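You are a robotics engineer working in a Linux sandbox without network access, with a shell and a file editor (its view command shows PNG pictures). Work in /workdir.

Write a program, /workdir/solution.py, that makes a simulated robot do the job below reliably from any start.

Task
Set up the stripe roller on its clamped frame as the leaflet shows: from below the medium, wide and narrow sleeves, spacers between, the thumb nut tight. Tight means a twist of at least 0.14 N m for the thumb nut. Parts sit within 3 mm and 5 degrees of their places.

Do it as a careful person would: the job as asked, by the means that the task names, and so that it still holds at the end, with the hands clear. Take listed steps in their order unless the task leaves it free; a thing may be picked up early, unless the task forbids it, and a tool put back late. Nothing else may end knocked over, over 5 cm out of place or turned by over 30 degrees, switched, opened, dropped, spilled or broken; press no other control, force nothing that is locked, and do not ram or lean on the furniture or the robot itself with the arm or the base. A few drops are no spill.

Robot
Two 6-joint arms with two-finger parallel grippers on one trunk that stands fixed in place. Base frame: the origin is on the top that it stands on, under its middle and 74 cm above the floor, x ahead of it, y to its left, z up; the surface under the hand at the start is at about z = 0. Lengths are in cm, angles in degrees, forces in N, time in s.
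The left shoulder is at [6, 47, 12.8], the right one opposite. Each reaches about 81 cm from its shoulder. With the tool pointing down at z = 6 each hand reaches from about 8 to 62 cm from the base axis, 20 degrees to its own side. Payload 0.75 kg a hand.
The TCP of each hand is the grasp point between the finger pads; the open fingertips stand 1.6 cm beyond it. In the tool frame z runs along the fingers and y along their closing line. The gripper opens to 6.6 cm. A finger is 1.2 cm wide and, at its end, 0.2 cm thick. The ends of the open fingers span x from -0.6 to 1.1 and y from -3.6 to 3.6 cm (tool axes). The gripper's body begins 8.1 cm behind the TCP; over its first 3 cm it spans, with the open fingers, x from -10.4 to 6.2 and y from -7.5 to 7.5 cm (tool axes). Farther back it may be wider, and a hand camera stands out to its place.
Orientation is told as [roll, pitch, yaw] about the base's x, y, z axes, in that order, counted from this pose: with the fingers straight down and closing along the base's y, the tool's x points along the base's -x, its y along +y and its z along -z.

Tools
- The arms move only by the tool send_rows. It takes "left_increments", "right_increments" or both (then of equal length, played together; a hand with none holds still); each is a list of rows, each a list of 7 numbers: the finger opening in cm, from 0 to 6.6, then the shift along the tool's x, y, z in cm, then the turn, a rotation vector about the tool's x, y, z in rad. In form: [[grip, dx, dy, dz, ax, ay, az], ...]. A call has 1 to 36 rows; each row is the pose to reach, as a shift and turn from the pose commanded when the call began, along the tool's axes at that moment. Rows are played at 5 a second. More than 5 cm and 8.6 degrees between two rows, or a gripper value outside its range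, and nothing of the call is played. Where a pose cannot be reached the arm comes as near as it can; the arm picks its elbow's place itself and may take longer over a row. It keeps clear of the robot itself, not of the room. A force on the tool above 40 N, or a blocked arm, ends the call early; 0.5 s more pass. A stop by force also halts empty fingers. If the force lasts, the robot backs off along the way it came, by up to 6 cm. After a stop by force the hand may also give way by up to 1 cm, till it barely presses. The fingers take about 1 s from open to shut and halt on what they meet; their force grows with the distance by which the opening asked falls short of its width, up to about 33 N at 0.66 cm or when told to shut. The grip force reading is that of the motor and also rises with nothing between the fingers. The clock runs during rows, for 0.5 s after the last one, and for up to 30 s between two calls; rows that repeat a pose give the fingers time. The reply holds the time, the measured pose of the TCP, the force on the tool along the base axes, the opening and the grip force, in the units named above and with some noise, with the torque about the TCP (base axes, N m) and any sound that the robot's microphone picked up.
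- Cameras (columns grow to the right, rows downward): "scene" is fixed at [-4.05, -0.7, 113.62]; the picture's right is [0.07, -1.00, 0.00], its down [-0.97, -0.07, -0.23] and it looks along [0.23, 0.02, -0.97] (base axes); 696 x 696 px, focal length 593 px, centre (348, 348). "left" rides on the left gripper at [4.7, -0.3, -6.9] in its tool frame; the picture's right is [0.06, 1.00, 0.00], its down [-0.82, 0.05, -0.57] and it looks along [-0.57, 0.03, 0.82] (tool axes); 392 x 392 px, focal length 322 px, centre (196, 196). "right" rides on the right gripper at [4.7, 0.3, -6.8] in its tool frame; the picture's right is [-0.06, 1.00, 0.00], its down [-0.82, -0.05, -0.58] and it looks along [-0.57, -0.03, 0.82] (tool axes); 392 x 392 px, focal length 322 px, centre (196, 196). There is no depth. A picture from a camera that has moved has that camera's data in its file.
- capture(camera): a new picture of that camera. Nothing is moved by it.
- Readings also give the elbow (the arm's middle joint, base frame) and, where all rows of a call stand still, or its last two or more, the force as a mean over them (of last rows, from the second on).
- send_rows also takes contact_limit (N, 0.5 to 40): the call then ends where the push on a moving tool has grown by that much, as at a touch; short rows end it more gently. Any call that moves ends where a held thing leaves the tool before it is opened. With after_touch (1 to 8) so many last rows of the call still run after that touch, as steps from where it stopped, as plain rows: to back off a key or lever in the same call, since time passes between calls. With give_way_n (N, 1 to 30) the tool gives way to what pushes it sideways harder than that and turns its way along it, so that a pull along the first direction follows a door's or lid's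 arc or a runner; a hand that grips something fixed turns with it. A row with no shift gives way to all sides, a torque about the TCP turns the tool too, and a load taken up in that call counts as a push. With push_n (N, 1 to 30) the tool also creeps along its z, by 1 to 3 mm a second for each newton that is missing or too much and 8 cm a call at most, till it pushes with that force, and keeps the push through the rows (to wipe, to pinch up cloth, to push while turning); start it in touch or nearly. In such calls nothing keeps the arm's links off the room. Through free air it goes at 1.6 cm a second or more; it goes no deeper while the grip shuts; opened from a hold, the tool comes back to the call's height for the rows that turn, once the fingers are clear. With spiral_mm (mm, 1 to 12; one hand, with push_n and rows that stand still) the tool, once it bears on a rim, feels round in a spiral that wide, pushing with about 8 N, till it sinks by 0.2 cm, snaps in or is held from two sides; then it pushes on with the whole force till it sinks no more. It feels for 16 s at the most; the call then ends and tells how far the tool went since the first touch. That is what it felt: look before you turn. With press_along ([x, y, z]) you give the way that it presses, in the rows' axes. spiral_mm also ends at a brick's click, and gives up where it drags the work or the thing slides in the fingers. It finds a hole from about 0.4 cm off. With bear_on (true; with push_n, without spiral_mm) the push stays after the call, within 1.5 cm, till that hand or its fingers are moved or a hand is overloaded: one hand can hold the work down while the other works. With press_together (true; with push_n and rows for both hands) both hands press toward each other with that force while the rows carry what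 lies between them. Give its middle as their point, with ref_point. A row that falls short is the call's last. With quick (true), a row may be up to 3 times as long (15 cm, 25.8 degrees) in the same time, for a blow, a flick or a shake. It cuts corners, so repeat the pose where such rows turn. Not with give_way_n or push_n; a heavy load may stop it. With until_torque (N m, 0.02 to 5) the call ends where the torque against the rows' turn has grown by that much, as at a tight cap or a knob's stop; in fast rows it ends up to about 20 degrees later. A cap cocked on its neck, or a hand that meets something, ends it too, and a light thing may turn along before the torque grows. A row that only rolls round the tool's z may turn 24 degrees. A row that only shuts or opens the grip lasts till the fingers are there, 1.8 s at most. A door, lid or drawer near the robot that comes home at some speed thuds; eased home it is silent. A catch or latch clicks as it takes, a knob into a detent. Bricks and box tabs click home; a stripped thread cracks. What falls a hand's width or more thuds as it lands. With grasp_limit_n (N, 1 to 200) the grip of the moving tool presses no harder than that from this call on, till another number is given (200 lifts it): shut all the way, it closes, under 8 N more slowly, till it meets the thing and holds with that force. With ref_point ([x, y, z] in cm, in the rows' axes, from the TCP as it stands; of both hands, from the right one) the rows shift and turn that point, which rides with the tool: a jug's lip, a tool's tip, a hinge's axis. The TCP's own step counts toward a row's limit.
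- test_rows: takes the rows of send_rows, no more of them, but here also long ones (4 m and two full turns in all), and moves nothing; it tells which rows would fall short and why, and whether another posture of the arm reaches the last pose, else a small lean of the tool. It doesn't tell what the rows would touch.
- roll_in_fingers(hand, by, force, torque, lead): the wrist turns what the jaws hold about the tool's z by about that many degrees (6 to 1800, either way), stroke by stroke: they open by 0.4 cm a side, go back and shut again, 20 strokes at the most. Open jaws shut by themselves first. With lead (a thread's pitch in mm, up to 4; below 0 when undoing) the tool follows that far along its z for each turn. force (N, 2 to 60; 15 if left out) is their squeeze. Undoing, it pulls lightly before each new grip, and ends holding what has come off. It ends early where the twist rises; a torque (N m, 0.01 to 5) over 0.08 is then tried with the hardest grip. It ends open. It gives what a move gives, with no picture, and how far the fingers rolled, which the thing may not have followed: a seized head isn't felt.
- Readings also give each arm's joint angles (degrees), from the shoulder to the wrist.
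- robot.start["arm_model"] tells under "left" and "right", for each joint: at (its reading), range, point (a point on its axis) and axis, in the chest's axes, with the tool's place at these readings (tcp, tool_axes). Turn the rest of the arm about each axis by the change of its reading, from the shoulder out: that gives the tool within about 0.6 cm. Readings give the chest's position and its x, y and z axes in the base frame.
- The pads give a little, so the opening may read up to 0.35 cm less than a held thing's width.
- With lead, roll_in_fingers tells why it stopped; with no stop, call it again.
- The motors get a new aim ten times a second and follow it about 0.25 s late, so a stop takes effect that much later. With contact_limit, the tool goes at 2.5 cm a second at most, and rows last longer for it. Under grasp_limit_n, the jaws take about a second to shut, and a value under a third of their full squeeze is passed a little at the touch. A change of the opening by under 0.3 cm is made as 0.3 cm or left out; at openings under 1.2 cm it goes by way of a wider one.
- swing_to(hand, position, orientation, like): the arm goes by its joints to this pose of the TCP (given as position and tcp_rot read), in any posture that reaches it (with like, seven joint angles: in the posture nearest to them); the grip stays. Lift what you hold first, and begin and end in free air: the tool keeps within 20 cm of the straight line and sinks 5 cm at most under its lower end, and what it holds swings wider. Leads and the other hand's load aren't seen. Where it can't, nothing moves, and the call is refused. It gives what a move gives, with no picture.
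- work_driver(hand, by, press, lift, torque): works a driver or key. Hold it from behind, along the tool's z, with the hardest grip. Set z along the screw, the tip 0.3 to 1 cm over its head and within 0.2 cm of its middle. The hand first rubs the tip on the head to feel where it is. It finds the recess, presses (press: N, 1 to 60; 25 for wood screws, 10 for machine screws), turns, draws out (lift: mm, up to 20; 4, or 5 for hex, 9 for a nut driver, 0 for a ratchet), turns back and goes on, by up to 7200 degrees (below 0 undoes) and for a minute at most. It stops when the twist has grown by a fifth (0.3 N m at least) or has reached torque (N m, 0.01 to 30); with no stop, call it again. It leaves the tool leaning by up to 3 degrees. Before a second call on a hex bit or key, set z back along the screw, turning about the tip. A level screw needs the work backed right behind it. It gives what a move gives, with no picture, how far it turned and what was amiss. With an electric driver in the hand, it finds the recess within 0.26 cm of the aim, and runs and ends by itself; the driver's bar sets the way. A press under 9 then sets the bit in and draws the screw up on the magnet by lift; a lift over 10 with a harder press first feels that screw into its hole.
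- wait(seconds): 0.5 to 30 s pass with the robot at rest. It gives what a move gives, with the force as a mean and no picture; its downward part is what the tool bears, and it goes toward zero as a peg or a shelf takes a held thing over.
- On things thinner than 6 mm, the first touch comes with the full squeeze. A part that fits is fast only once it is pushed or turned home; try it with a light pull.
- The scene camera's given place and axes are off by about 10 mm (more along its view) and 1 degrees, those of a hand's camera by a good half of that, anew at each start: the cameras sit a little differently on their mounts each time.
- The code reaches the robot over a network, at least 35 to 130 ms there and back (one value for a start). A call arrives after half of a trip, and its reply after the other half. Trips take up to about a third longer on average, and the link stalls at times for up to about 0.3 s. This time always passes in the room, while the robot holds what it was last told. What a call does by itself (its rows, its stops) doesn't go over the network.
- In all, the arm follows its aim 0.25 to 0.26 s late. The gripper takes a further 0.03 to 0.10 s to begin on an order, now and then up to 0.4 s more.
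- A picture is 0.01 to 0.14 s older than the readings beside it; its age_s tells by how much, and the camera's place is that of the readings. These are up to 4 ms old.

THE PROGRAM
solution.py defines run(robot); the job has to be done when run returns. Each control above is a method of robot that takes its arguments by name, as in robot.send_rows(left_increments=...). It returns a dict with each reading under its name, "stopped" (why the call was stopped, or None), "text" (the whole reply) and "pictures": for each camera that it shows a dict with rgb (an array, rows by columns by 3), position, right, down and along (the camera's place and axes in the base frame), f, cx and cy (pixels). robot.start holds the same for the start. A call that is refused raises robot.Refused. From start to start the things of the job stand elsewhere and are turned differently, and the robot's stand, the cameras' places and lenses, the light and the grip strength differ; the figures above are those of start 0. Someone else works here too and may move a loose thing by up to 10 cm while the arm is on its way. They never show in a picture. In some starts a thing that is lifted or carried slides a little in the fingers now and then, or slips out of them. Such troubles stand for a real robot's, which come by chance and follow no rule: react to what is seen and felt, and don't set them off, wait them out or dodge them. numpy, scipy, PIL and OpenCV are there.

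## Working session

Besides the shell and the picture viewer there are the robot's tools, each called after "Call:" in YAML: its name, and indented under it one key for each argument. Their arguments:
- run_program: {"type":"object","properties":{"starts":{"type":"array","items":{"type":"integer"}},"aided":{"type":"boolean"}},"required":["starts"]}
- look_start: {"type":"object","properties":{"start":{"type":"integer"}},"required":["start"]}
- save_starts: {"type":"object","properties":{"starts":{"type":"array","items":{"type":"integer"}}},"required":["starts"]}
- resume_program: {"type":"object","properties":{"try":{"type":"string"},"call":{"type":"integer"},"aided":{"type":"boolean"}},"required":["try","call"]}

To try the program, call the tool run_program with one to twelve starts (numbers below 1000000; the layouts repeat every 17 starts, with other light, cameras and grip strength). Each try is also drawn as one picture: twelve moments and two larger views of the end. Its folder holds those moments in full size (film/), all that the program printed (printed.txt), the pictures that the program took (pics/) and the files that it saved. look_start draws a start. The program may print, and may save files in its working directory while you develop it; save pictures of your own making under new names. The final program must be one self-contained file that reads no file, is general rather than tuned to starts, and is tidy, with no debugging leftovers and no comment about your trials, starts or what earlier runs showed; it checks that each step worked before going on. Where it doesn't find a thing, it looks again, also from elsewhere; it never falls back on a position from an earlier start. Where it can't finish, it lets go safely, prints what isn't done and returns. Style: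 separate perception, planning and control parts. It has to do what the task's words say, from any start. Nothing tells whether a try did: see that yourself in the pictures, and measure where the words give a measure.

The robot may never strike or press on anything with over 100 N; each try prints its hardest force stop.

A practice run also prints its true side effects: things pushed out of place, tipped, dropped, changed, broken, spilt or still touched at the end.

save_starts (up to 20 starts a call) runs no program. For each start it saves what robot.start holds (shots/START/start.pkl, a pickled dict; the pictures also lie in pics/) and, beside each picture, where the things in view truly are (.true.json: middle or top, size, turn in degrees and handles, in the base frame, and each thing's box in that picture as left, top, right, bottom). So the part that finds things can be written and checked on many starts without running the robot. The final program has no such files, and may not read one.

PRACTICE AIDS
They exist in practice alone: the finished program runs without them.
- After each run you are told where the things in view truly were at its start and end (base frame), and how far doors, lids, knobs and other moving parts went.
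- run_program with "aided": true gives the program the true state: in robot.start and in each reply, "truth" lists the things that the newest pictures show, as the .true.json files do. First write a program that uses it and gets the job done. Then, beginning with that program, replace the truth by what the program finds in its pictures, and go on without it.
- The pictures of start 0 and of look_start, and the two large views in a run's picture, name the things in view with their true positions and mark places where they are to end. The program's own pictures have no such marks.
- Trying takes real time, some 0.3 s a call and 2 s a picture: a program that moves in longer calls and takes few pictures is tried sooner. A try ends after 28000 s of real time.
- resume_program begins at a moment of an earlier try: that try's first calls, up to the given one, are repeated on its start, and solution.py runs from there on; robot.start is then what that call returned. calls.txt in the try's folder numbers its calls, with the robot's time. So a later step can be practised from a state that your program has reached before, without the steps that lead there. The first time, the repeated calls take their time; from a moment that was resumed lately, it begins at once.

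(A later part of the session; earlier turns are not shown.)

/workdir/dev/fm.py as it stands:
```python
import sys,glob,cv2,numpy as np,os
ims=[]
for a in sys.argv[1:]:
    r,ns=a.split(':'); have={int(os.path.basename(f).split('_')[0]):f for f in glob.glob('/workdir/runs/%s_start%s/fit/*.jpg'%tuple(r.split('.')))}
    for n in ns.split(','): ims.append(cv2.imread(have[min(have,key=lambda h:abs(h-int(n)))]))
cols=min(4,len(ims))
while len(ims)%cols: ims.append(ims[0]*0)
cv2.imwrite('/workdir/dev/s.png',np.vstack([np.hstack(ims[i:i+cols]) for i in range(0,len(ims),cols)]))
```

```bash
cd /workdir/dev; for s in 1 2 3; do echo start $s; grep -h -E "WAYUP|PLAN|^>|Trying" ../runs/037_start$s/log.txt | sed 's/  */ /g' | cut -c1-150 | head -52; done
```

```text
start 1
PLAN thumb nut plan_tipping ('right', 55, 35, 78, array([ 10., -28., 0.]), -0.8377580409572782)
 WAYUP[18] thumb nut axis [-0.01 -0.03 1. ] level 1.3 facing 0.40 dark -0.33 False [([32.5, 10.8, 0.8], 0)]
>TIPPED thumb nut [([10.7, -28.3, 1.4], 90)]
 WAYUP[43] thumb nut axis [0.22 0.98 0.02] level 0.0 facing 0.49 dark 0.82 False [([10.7, -28.3, 1.4], 90)]
>search_table thumb nut (array([ 10.8, -28.9, 1.4]), array([0.22, 0.98, 0.02])) truth [([10.7, -28.3, 1.4], 90)]
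PLAN upturned thumb nut plan_relay None
PLAN thumb nut plan_part None
PLAN thumb nut plan_relay ('right', 35, -23, 123, array([ 10., -16., 0.]), None)
Trying again: the thumb nut is not where it was
PLAN thumb nut plan_part None
PLAN thumb nut plan_relay ('right', 28, 176, 33, array([ 10., -16., 0.]), None)
Trying again: the thumb nut is not where it was
 WAYUP[66] thumb nut axis [-0.21 -0.98 -0. ] level 1.3 facing 0.52 dark 0.88 False [([10.7, -28.3, 1.4], 90)]
>search_table thumb nut (array([ 11. , -27.6, 1.4]), array([-0.21, -0.98, -0. ])) truth [([10.7, -28.3, 1.4], 90)]
PLAN thumb nut plan_part None
PLAN thumb nut plan_relay None
PLAN upturned thumb nut plan_tipping ('right', 75, -75, 78, array([ 10., -28., 0.]), -0.8377580409572782)
 WAYUP[69] upturned thumb nut axis [0.23 0.97 0.09] level 1.3 facing 0.10 dark 0.20 False [([10.7, -28.3, 1.4], 90)]
 WAYUP[94] upturned thumb nut axis [ 0.01 0.02 -1. ] level 0.0 facing 0.69 dark 3.82 True [([11.0, -26.7, 0.8], 180)]
 WAYUP[96] upturned thumb nut axis [-0.02 0.01 1. ] level 1.3 facing 0.67 dark 4.14 False [([11.0, -26.7, 0.8], 180)]
>search_table upturned thumb nut (array([ 10.8, -26.2, 0. ]), array([-0.02, 0.01, 1. ])) truth [([11.0, -26.7, 0.8], 180)]
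PLAN upturned thumb nut plan_tipping ('left', 55, -106, -120, array([26., 12., 0.]), -0.8377580409572782)
 WAYUP[100] upturned thumb nut axis [-0. 0.01 1. ] level 1.3 facing 0.32 dark 1.44 False [([11.0, -26.7, 0.8], 180)]
 WAYUP[127] upturned thumb nut axis [-0.42 -0.91 -0.04] level 0.0 facing 0.24 dark 0.20 False [([26.9, 11.8, 1.4], 90)]
 WAYUP[129] upturned thumb nut axis [-0.41 -0.91 -0.06] level 0.0 facing 0.43 dark 0.10 False [([26.9, 11.8, 1.4], 90)]
>search_table upturned thumb nut (array([27. , 12.3, 1.4]), array([-0.41, -0.91, -0.06])) truth [([26.9, 11.8, 1.4], 90)]
PLAN thumb nut plan_part None
PLAN thumb nut plan_relay None
PLAN upturned thumb nut plan_tipping ('right', 55, 120, 78, array([ 10., -28., 0.]), -0.8377580409572782)
 WAYUP[133] upturned thumb nut axis [-0.42 -0.91 0. ] level 1.3 facing 0.45 dark 1.39 False [([26.9, 11.8, 1.4], 90)]
 WAYUP[155] upturned thumb nut axis [ 0.01 0.01 -1. ] level 0.0 facing 0.69 dark 3.67 True [([10.0, -31.4, 0.8], 180)]
>search_table upturned thumb nut (array([ 10.2, -31.1, 0. ]), array([-0.01, -0.01, 1. ])) truth [([10.0, -31.4, 0.8], 180)]
PLAN upturned thumb nut plan_tipping ('right', 55, -25, 78, array([ 10., -28., 0.]), -0.8377580409572782)
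 WAYUP[158] upturned thumb nut axis [-0.01 -0. 1. ] level 1.3 facing 0.39 dark 2.24 False [([10.0, -31.4, 0.8], 180)]
Trying again: the fingers did not close on the upturned thumb nut
 WAYUP[172] upturned thumb nut axis [-0.02 0.01 1. ] level 1.3 facing 0.68 dark 4.22 False [([11.1, -31.9, 0.8], 180)]
>search_table upturned thumb nut (array([ 11.1, -31.7, 0. ]), array([-0.02, 0.01, 1. ])) truth [([11.1, -31.9, 0.8], 180)]
PLAN upturned thumb nut plan_tipping ('right', -45, 82, 41, array([26., 12., 0.]), 1.0821041362364843)
 WAYUP[175] upturned thumb nut axis [-0. -0.02 1. ] level 1.3 facing 0.82 dark 2.85 False [([11.1, -31.9, 0.8], 180)]
 WAYUP[196] upturned thumb nut axis [-0.01 -0.01 1. ] level 1.3 facing 0.90 dark 3.11 False [([29.7, 14.0, 0.8], 180)]
 WAYUP[198] upturned thumb nut axis [ 0.01 -0.01 1. ] level 1.3 facing 0.90 dark 4.28 False [([29.7, 14.0, 0.8], 180)]
>search_table upturned thumb nut (array([29.6, 14. , 0. ]), array([ 0.01, -0.01, 1. ])) truth [([29.7, 14.0, 0.8], 180)]
PLAN upturned thumb nut plan_tipping ('left', 55, 6, -120, array([26., 12., 0.]), -0.8377580409572782)
 WAYUP[201] upturned thumb nut axis [-0.01 -0.01 1. ] level 1.3 facing 0.34 dark 4.33 False [([29.7, 14.0, 0.8], 180)]
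Trying again: the upturned thumb nut is not where it was
 WAYUP[211] upturned thumb nut axis [0.02 0.02 1. ] level 1.3 facing 0.90 dark 3.36 False [([29.7, 14.0, 0.8], 180)]
 WAYUP[213] upturned thumb nut axis [-0.02 -0.02 1. ] level 1.3 facing 0.88 dark 3.72 False [([29.7, 14.0, 0.8], 180)]
>search_table upturned thumb nut (array([29.7, 13.8, 0. ]), array([-0.02, -0.02, 1. ])) truth [([29.7, 14.0, 0.8], 180)]
PLAN upturned thumb nut plan_tipping ('right', 55, 39, 78, array([ 10., -28., 0.]), -0.8377580409572782)
 WAYUP[217] upturned thumb nut axis [-0. 0.01 1. ] level 1.3 facing 0.41 dark 4.15 False [([29.7, 14.0, 0.8], 180)]
 WAYUP[240] upturned thumb nut axis [0.35 0.94 0.01] level 0.0 facing 0.44 dark 0.10 False [([12.8, -29.3, 1.4], 90)]
>search_table upturned thumb nut (array([ 12.2, -29.2, 1.3]), array([0.35, 0.94, 0.01])) truth [([12.8, -29.3, 1.4], 90)]
start 2
PLAN thumb nut plan_tipping ('left', 55, -35, -82, array([10., 20., 0.]), -0.8377580409572782)
 WAYUP[17] thumb nut axis [-0.02 0.01 1. ] level 1.3 facing 0.36 dark 0.11 False [([27.5, 1.8, 0.8], 0)]
>TIPPED thumb nut [([9.5, 20.0, 1.4], 90)]
PLAN thumb nut plan_part None
PLAN thumb nut plan_relay ('left', 20, -112, -76, array([18., 0., 0.]), None)
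 WAYUP[38] thumb nut axis [0. 0.01 1. ] level 1.3 facing 0.78 dark 0.06 False [([9.5, 20.0, 1.4], 90)]
Trying again: the thumb nut is not where it was
 WAYUP[52] thumb nut axis [ 0.17 -0.98 -0.01] level 0.0 facing 0.40 dark 1.57 False [([9.5, 20.0, 1.4], 90)]
 WAYUP[54] thumb nut axis [-0.17 0.98 0.01] level 1.3 facing 0.38 dark 2.70 True [([9.5, 20.0, 1.4], 90)]
>search_table thumb nut (array([ 8.6, 20.5, 1.4]), array([ 0.17, -0.98, -0.01])) truth [([9.5, 20.0, 1.4], 90)]
PLAN upturned thumb nut plan_tipping ('left', -65, -84, -44, array([18., 4., 0.]), 1.0821041362364843)
 WAYUP[57] upturned thumb nut axis [-0.18 0.98 0.02] level 1.3 facing 0.62 dark 2.33 False [([9.5, 20.0, 1.4], 90)]
 WAYUP[79] upturned thumb nut axis [ 0.02 -0.04 1. ] level 1.3 facing 0.88 dark -0.25 True [([17.8, 5.3, 0.8], 0)]
 WAYUP[81] upturned thumb nut axis [ 0.02 -0.04 1. ] level 1.3 facing 0.89 dark -0.08 True [([17.8, 5.3, 0.8], 0)]
>search_table upturned thumb nut (array([17. , 5.1, 1.4]), array([-0.02, 0.04, -1. ])) truth [([17.8, 5.3, 0.8], 0)]
PLAN thumb nut plan_part ('right', 8, 78, 57, None, None)
 WAYUP[84] thumb nut axis [-0.01 -0. 1. ] level 1.3 facing 0.93 dark -0.10 False [([17.8, 5.3, 0.8], 0)]
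>READY thumb nut [([17.9, 5.3, 3.5], 0)]
>END thumb nut [([18.0, 0.0, 0.8], 0)]
PLAN orange end cap plan_tipping ('right', 55, 99, 80, array([ 10., -24., 0.]), -0.8377580409572782)
 WAYUP[109] orange end cap axis z 1.00 s 0.87 0.62 gain -0.24 margin 0.05 False [([47.3, -13.5, 1.1], 0)]
>TIPPED orange end cap [([8.5, -27.9, 1.1], 0)]
PLAN orange end cap plan_part ('right', 35, -16, 57, None, None)
 WAYUP[129] orange end cap axis z 1.00 s 0.93 0.65 gain -0.24 margin 0.05 False [([8.5, -27.9, 1.1], 0)]
>READY orange end cap [([8.4, -27.5, 4.2], 2)]
>END orange end cap [([14.0, 12.0, 1.1], 0)]
PLAN grey end cap plan_tipping ('left', 55, -72, -67, array([14., 28., 0.]), -0.8377580409572782)
 WAYUP[155] grey end cap axis z 1.00 s 0.78 0.65 gain -0.15 margin 0.05 False [([31.6, 30.6, 1.1], 0)]
>TIPPED grey end cap [([14.6, 26.9, 1.1], 180)]
PLAN grey end cap plan_part ('left', 35, -135, -60, None, None)
 WAYUP[178] grey end cap axis z 1.00 s 0.52 0.75 gain 0.22 margin 0.05 True [([14.6, 26.9, 1.1], 180)]
Trying again: what was taken for the grey end cap is the upturned grey end cap
PLAN upturned grey end cap plan_tipping ('right', 55, 103, 80, array([ 10., -24., 0.]), -0.8377580409572782)
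 WAYUP[185] upturned grey end cap axis z 1.00 s 0.84 0.61 gain -0.22 margin 0.05 False [([14.6, 26.9, 1.1], 180)]
 WAYUP[205] upturned grey end cap axis z 1.00 s 0.69 0.45 gain -0.25 margin 0.00 False [([9.3, -28.2, 1.1], 180)]
 WAYUP[207] upturned grey end cap axis z 1.00 s 0.62 0.43 gain -0.21 margin 0.00 False [([9.3, -28.2, 1.1], 180)]
>search_table upturned grey end cap (array([ 9.8, -27.8, 0. ]), array([-0.02, 0.01, 1. ])) truth [([9.3, -28.2, 1.1], 180)]
PLAN upturned grey end cap plan_tipping ('left', 55, -107, -67, array([14., 28., 0.]), -0.8377580409572782)
 WAYUP[211] upturned grey end cap axis z 1.00 s 0.71 0.52 gain -0.19 margin 0.05 False [([9.3, -28.2, 1.1], 180)]
 WAYUP[230] upturned grey end cap axis z 1.00 s 0.76 0.58 gain -0.16 margin 0.00 False [([12.9, 32.0, 1.1], 180)]
 WAYUP[232] upturned grey end cap axis z 1.00 s 0.78 0.53 gain -0.25 margin 0.00 False [([12.9, 32.0, 1.1], 180)]
>search_table upturned grey end cap (array([12.4, 32.1, 0. ]), array([-0.02, -0. , 1. ])) truth [([12.9, 32.0, 1.1], 180)]
PLAN upturned grey end cap plan_tipping ('left', -45, -67, -116, array([ 10., -16., 0.]), 1.0821041362364843)
 WAYUP[235] upturned grey end cap axis z 1.00 s 0.83 0.55 gain -0.26 margin 0.05 False [([12.9, 32.0, 1.1], 180)]
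 WAYUP[256] upturned grey end cap axis z 1.00 s 0.69 0.68 gain 0.05 margin 0.00 True [([11.0, -13.0, 1.1], 0)]
 WAYUP[258] upturned grey end cap axis z 1.00 s 0.73 0.77 gain 0.15 margin 0.00 True [([11.0, -13.0, 1.1], 0)]
>search_table upturned grey end cap (array([ 11. , -12.6, 2.1]), array([ 0. , 0.01, -1. ])) truth [([11.0, -13.0, 1.1], 0)]
PLAN grey end cap plan_part ('right', 28, 42, 67, None, None)
 WAYUP[261] grey end cap axis z 1.00 s 0.62 0.60 gain -0.09 margin 0.05 False [([11.0, -13.0, 1.1], 0)]
>READY grey end cap [([11.1, -12.4, 4.5], 2)]
>END grey end cap [([10.1, -11.9, 1.1], 0)]
start 3
PLAN thumb nut plan_tipping ('left', 55, -15, -108, array([10., 28., 0.]), -0.8377580409572782)
 WAYUP[17] thumb nut axis [-0.06 0.03 1. ] level 1.3 facing 0.32 dark -0.61 False [([28.1, 13.9, 0.8], 0)]
>TIPPED thumb nut [([9.7, 28.4, 1.4], 90)]
PLAN thumb nut plan_part None
PLAN thumb nut plan_relay ('left', 35, 22, -126, array([10., -8., 0.]), None)
Trying again: the thumb nut is not where it was
PLAN thumb nut plan_part None
PLAN thumb nut plan_relay ('left', 0, -48, -86, array([10., -8., 0.]), None)
Trying again: the thumb nut is not where it was
 WAYUP[55] thumb nut axis [-0.29 -0.96 -0.04] level 0.0 facing 0.21 dark 0.44 False [([9.7, 28.4, 1.4], 90)]
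 WAYUP[57] thumb nut axis [-0.31 -0.95 -0.02] level 0.0 facing 0.38 dark 2.05 False [([9.7, 28.4, 1.4], 90)]
>search_table thumb nut (array([10.4, 29. , 1.4]), array([-0.31, -0.95, -0.02])) truth [([9.7, 28.4, 1.4], 90)]
PLAN upturned thumb nut plan_tipping ('left', 110, 72, -53, array([10., 16., 0.]), -0.8377580409572782)
 WAYUP[60] upturned thumb nut axis [ 0.28 0.96 -0.01] level 0.0 facing 0.57 dark 0.12 False [([9.7, 28.4, 1.4], 90)]
 WAYUP[79] upturned thumb nut axis [ 0. -0.01 1. ] level 1.3 facing 0.89 dark -0.38 True [([9.5, 16.2, 0.8], 0)]
 WAYUP[81] upturned thumb nut axis [ 0.02 -0.02 1. ] level 1.3 facing 0.89 dark -0.19 True [([9.5, 16.2, 0.8], 0)]
>search_table upturned thumb nut (array([10.1, 16.1, 1.3]), array([-0.02, 0.02, -1. ])) truth [([9.5, 16.2, 0.8], 0)]
PLAN thumb nut plan_part ('left', 10, -83, -63, None, None)
 WAYUP[84] thumb nut axis [-0. 0.02 1. ] level 1.3 facing 0.89 dark -0.31 False [([9.5, 16.2, 0.8], 0)]
>READY thumb nut [([9.5, 15.7, 3.9], 1)]
>END thumb nut [([13.4, -8.2, 0.8], 0)]
PLAN orange end cap plan_tipping ('left', 55, -130, -82, array([10., 20., 0.]), -0.8377580409572782)
 WAYUP[109] orange end cap axis z 1.00 s 0.86 0.60 gain -0.25 margin 0.05 False [([13.1, 2.0, 1.1], 0)]
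>TIPPED orange end cap [([8.8, 23.7, 1.1], 0)]
PLAN orange end cap plan_part ('left', 20, -113, -63, None, None)
 WAYUP[131] orange end cap axis z 1.00 s 0.91 0.62 gain -0.24 margin 0.05 False [([8.8, 23.7, 1.1], 0)]
>READY orange end cap [([8.5, 23.2, 4.4], 1)]
>END orange end cap [([17.4, -0.8, 1.1], 0)]
PLAN grey end cap plan_tipping ('left', 55, -41, -82, array([10., 20., 0.]), -0.8377580409572782)
 WAYUP[166] grey end cap axis z 1.00 s 0.69 0.49 gain -0.22 margin 0.05 False [([27.5, 7.0, 1.1], 0)]
>TIPPED grey end cap [([9.2, 19.2, 1.1], 180)]
 WAYUP[193] grey end cap axis z -0.99 s 0.64 0.44 gain -0.22 margin 0.00 False [([9.2, 19.2, 1.1], 180)]
 WAYUP[195] grey end cap axis z -0.63 s 0.58 0.43 gain -0.18 margin 0.00 False [([9.2, 19.2, 1.1], 180)]
 WAYUP[197] grey end cap axis z -0.99 s 0.67 0.46 gain -0.22 margin 0.00 False [([9.2, 19.2, 1.1], 180)]
 WAYUP[199] grey end cap axis z -1.00 s 0.63 0.44 gain -0.22 margin 0.00 False [([9.2, 19.2, 1.1], 180)]
>search_table grey end cap (array([ 9.9, 19.3, 2.1]), array([ 0.02, 0. , -1. ])) truth [([9.2, 19.2, 1.1], 180)]
PLAN upturned grey end cap plan_relay ('right', 35, 87, 38, array([30., 12., 0.]), None)
 WAYUP[203] upturned grey end cap axis z 1.00 s 0.55 0.37 gain -0.22 margin 0.05 False [([9.2, 19.2, 1.1], 180)]
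>ON HEAD grey end cap [([29.3, 12.6, 1.1], 180)]
PLAN grey end cap plan_part ('left', 35, -24, -83, None, None)
Trying again: the grey end cap is not where it was
PLAN grey end cap plan_part ('right', 28, 48, 81, None, None)
 WAYUP[234] grey end cap axis z 1.00 s 0.49 0.71 gain 0.22 margin 0.05 True [([29.3, 12.6, 1.1], 180)]
Trying again: what was taken for the grey end cap is the upturned grey end cap
 WAYUP[240] upturned grey end cap axis z 0.99 s 0.68 0.47 gain -0.21 margin 0.00 False [([29.3, 12.6, 1.1], 180)]
 WAYUP[242] upturned grey end cap axis z 1.00 s 0.56 0.39 gain -0.22 margin 0.00 False [([29.3, 12.6, 1.1], 180)]
>search_table upturned grey end cap (array([29.9, 13. , 0.1]), array([ 0.09, -0.11, 0.99])) truth [([29.3, 12.6, 1.1], 180)]
PLAN upturned grey end cap plan_tipping ('right', 55, 38, 138, array([ 10., -28., 0.]), -0.8377580409572782)
 WAYUP[246] upturned grey end cap axis z 1.00 s 0.71 0.50 gain -0.21 margin 0.05 False [([29.3, 12.6, 1.1], 180)]
 WAYUP[269] upturned grey end cap axis z 1.00 s 0.53 0.36 gain -0.21 margin 0.00 False [([12.5, -31.0, 1.1], 180)]
 WAYUP[271] upturned grey end cap axis z 1.00 s 0.66 0.45 gain -0.22 margin 0.00 False [([12.5, -31.0, 1.1], 180)]
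>search_table upturned grey end cap (array([ 12.8, -31. , 0. ]), array([ 0.01, -0.03, 1. ])) truth [([12.5, -31.0, 1.1], 180)]
```

```bash
cd /workdir/dev; ./lg 037_start2 183 200; ./lg 037_start1 69 86; python3 fm.py 037.2:185,187,191,194 037.1:69,72,75,78
```

```text
 mv[184] r n41 travel err [1.03 0.02 0.2 ] [-0. -0.1 -0.7] lead [-0.12 -0.15 -0.29] F [0.1 1.3 2. ] w 6.55
 fit 185_right sight_part s0.84 c0.97 v0.96 d [ 0.1 -0.32 -0.02] tilt [0.19 0.19] 0.1s
 WAYUP[185] upturned grey end cap axis z 1.00 s 0.84 0.61 gain -0.22 margin 0.05 False [([14.6, 26.9, 1.1], 180)]
 learn right [-0.04 -0.08 -0.26 1.16 -0.86 2.58] left tilt [0.04 0.13] pos [14.77 26.94 0.01]
 mv[186] r n7 settle err [-0.38 0.04 -0.07] [ 0.2 -0.2 0.6] lead [-0.44 0.36 0.66] F [-1.2 -4.2 -0.1] w 6.55
 mv[187] r n1 settle err [0. 0.13 0.08] [ 0.2 0.3 -0.5] lead [0.34 0.13 0.59] F [-0.9 -1.8 1. ] w 6.55
 st[187] r calls 2 miss [0. 0.13 0.08] askew 0.7 bend 46
 fit 188_right sight_part s0.73 c0.93 v1.00 d [-0.17 0.07 -0.11] tilt [0.04 0.13] 0.1s
 learn right [-0.04 -0.05 -0.27 1.17 -0.88 2.55] left tilt [0.01 0.08] pos [14.61 27.03 -0.05]
 mv[189] r n4 settle err [ 0.12 -0.09 0.01] [-0.2 -0.4 0.5] lead [-0.59 0.35 0.6 ] F [-0.9 -5.3 0.6] w 6.55
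 st[189] r calls 1 miss [ 0.12 -0.09 0.01] askew 0.6 bend 32
 fit 190_right sight_part s0.78 c0.85 v1.00 d [ 0.02 -0.01 -0. ] tilt [0.21 0.07] 0.1s
 learn right [-0.04 -0.03 -0.28 1.14 -0.9 2.45] left tilt [0.09 0.03] pos [14.63 27.03 -0.03]
 grip[191] right 0.0 -> 4.79 32.7
 mv[192] r n4 lift err [-0.15 -0.11 -1.02] [-0.6 0.4 0.2] lead [-0.34 0.53 3.2 ] F [ 0.5 -0.7 -2.8] w 4.79
 fit 193_right sight_load s0.77 c0.99 v0.81 d [ 0.07 0.06 -0.04] tilt [ 0.42 -0.02] 0.2s
 fit 193_right sight_load s0.77 c0.99 v0.81 d [ 0.07 0.06 -0.04] tilt [ 0.42 -0.03] 0.3s
 mv[194] r n34 travel err [-0.16 0.03 0.4 ] [ 1.5 -0.9 -0.4] lead [-0.23 -0.21 -0.35] F [0.5 0.7 1.5] w 4.79
 mv[195] r n5 settle err [ 0.1 -0.1 -0.1] [-0.3 -0.2 -0.3] lead [-0.08 -0.23 -0.22] F [ 0. -0.3 0.1] w 4.79
 st[195] r calls 1 miss [ 0.1 -0.1 -0.1] askew 0.5 bend 97
 mv[196] r n1 lower err [0.13 0.15 0.04] [ 0.3 -0. -0. ] lead [-0.28 0.29 -0.14] F [-0.8 -2.5 -0.5] w 4.79
 mv[197] r n1 lower err [ 0.02 -0.06 0. ] [ 0.3 -0. 0.3] lead [-0.37 -0.18 -0.27] F [-0.4 0.3 0.4] w 4.79
 mv[198] r n1 lower err [ 0.01 0.08 -0.01] [0.1 0. 0.2] lead [ 0.03 0.31 -0.11] F [-0.1 -3. 1. ] w 4.79
 mv[199] r n1 lower err [ 0.01 -0.02 -0.06] [0. 0.1 0. ] lead [-0.1 -0.28 -0.19] F [-0.1 0.6 0.8] w 4.79
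 grip[200] right 6.6 -> 6.59 0.1
 fit 069_right sight_part s0.74 c0.97 v1.00 d [-0.64 0.52 0.96] tilt [12.9 55.61] 0.1s
 WAYUP[69] upturned thumb nut axis [0.23 0.97 0.09] level 1.3 facing 0.10 dark 0.20 False [([10.7, -28.3, 1.4], 90)]
 mv[70] r n6 settle err [ 0. -0.01 0.09] [ 0.3 -0.1 0.1] lead [-0.33 -0.1 -0.03] F [ 0.4 1.9 -0.1] w 4.88
 st[70] r calls 1 miss [ 0. -0.01 0.09] askew 0.3 bend 124
 fit 071_right sight_part s0.58 c1.00 v1.00 d [ 0.11 -0.25 -0.05] tilt [10.64 56.28] 0.1s
 mv[72] r n4 settle err [-0.07 -0.15 -0.16] [-0.6 0.4 -0.1] lead [-0.34 -0.15 -0.28] F [0.7 0.5 1.1] w 4.88
 mv[73] r n1 settle err [0.17 0.32 0.04] [ 0.6 -0.2 0.1] lead [-0.07 0.27 -0. ] F [-1. -1.1 0.2] w 4.88
 st[74] r calls 3 miss [0.1 0.1 0.14] askew 0.9 bend 124
 fit 075_right sight_part s0.71 c1.00 v1.00 d [-0.1 0.01 -0.46] tilt [12.33 55.95] 0.1s
 mv[76] r n1 settle err [-0.06 -0.03 0.18] [ 0.1 -0. 0.4] lead [-0.28 -0.03 -0. ] F [-0.5 2.2 -0.4] w 4.88
 mv[77] r n1 settle err [-0.08 -0.04 -0.17] [-0.1 -0. -0.1] lead [-0.1 -0.24 -0.27] F [-0.1 0.9 0.6] w 4.88
 mv[78] r n1 settle err [0.13 0.19 0.1 ] [ 0.4 -0.1 -0.5] lead [-0. 0.44 0.28] F [ 0.8 0.3 -0.8] w 4.88
 mv[79] r n1 settle err [ 0.05 -0.07 0.02] [-0.1 0.1 0.1] lead [-0.34 -0.09 0.01] F [ 0.2 1.9 -1.4] w 4.88
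 st[79] r calls 4 miss [ 0.05 -0.07 0.02] askew 0.4 bend 127
 grip[80] right 0.0 -> 2.36 32.8
 mv[81] r n4 lift err [-0. 0.22 0.07] [ 0.5 -0.1 0.3] lead [-0.12 0.43 0.33] F [ 0.8 0.3 -1.9] w 2.36
 fit 082_right sight_load s0.90 c1.00 v0.83 d [ 0.03 -0.05 -0.36] tilt [11.44 56.14] 0.1s
 mv[83] r n7 travel err [-0.09 0.03 -0.23] [-0.2 0.1 -0.1] lead [-0.19 0.26 0.01] F [-0.2 -0.8 0. ] w 2.36
 mv[84] r n4 settle err [ 0.04 -0.28 0.17] [-0.7 -0. -0. ] lead [-0.16 -0.26 -0.27] F [0.3 0.6 0.7] w 2.36
 st[84] r calls 1 miss [ 0.04 -0.28 0.17] askew 1.0 bend 106
 mv[85] r n1 lower err [ 0.08 0.24 -0.01] [ 0.2 0.1 -0.1] lead [-0.29 0.28 -0.16] F [ 0.7 -1.4 0.8] w 2.36
 mv[86] r n1 lower err [ 0.03 0.08 -0.07] [0.2 0. 0. ] lead [-0.41 -0.26 -0.23] F [0.3 0. 0.2] w 2.36
```

View /workdir/dev/s.png

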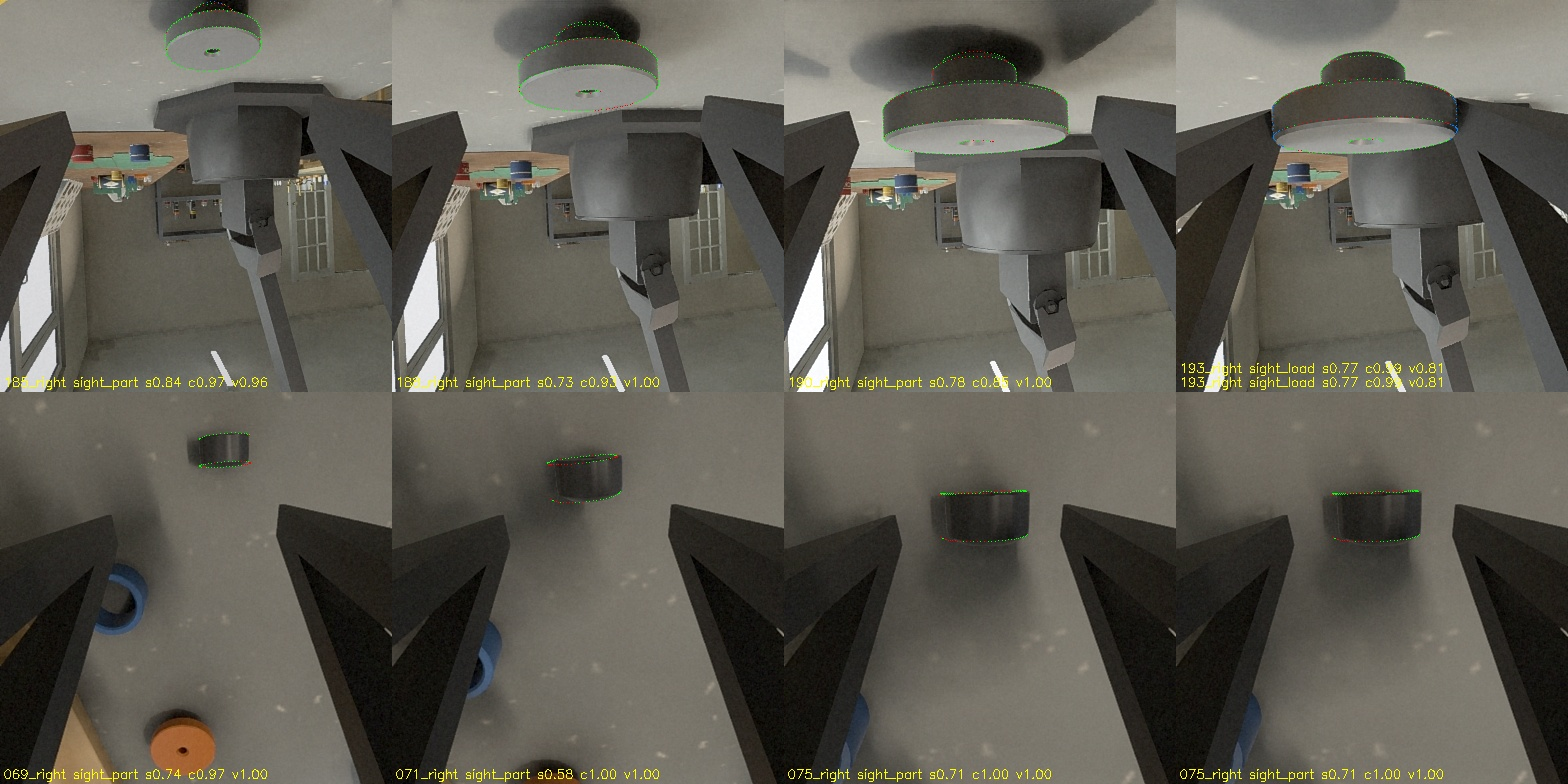

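```bash
cd /workdir/dev; grep -E "fit (33[0-9]|22[89]|230|37[5-8])_" ../runs/037_start3/log.txt | cut -c1-180; grep -E "fit (39[5-9]|40[0-9]|42[0-9])_" ../runs/037_start1/log.txt | cut -c1-180;  python3 fm.py 037.3:229,332,334,338,376,378 037.1:399,405,417,427,204,207
```

```text
     fit 228_left sight_part s0.37 c1.00 v1.00 d [-0.5  -0.51  1.24] tilt [-0.92 -0.43] 0.1s
     fit 330_right find_stray s0.60 c0.96 v1.00 (array([ 13.21, -31.18,   0.01]), array([ 0.01, -0.  ,  1.  ])) 1.3s [([12.8, -30.9, 1.1], 180)]
     fit 332_right find_stray s0.64 c0.93 v1.00 (array([ 13.26, -31.29,   0.02]), array([ 0.01, -0.01,  1.  ])) 1.5s [([12.8, -30.9, 1.1], 180)]
     fit 334_right find_stray s0.77 c1.00 v1.00 (array([ 12.65, -30.83,   0.35]), array([ 0.28, -0.23,  0.93])) 1.5s [([12.8, -30.9, 1.1], 180)]
     fit 337_right sight_part s0.38 c0.90 v1.00 d [ 0.44 -0.79 -1.94] tilt [ 9.21 -9.3 ] 0.2s
     fit 376_right find_stray s0.61 c0.93 v1.00 (array([ 13.59, -30.16,   0.03]), array([ 0.01, -0.02,  1.  ])) 1.5s [([13.1, -29.8, 1.1], 180)]
     fit 378_right find_stray s0.79 c1.00 v1.00 (array([ 13.05, -29.88,   0.34]), array([ 0.25, -0.25,  0.94])) 1.5s [([13.1, -29.8, 1.1], 180)]
     fit 398_left sight_part s0.44 c1.00 v1.00 d [-0.37 -0.11  1.44] tilt [0.43 0.21] 0.2s
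     fit 404_right sight_part s0.41 c0.97 v1.00 d [-1.58  0.06  1.48] tilt [ 0.06 -0.28] 0.2s
     fit 420_left sight_part s0.55 c0.91 v1.00 d [-0.25  0.56  0.03] tilt [ 0.13 -0.48] 0.1s
     fit 422_left sight_part s0.68 c0.83 v1.00 d [ 0.22 -0.13 -0.14] tilt [ 0.12 -0.27] 0.1s
     fit 426_left sight_part s0.34 c0.68 v1.00 d [ 0.03 -0.07 -0.33] tilt [ 7.65 -6.23] 0.2s
```

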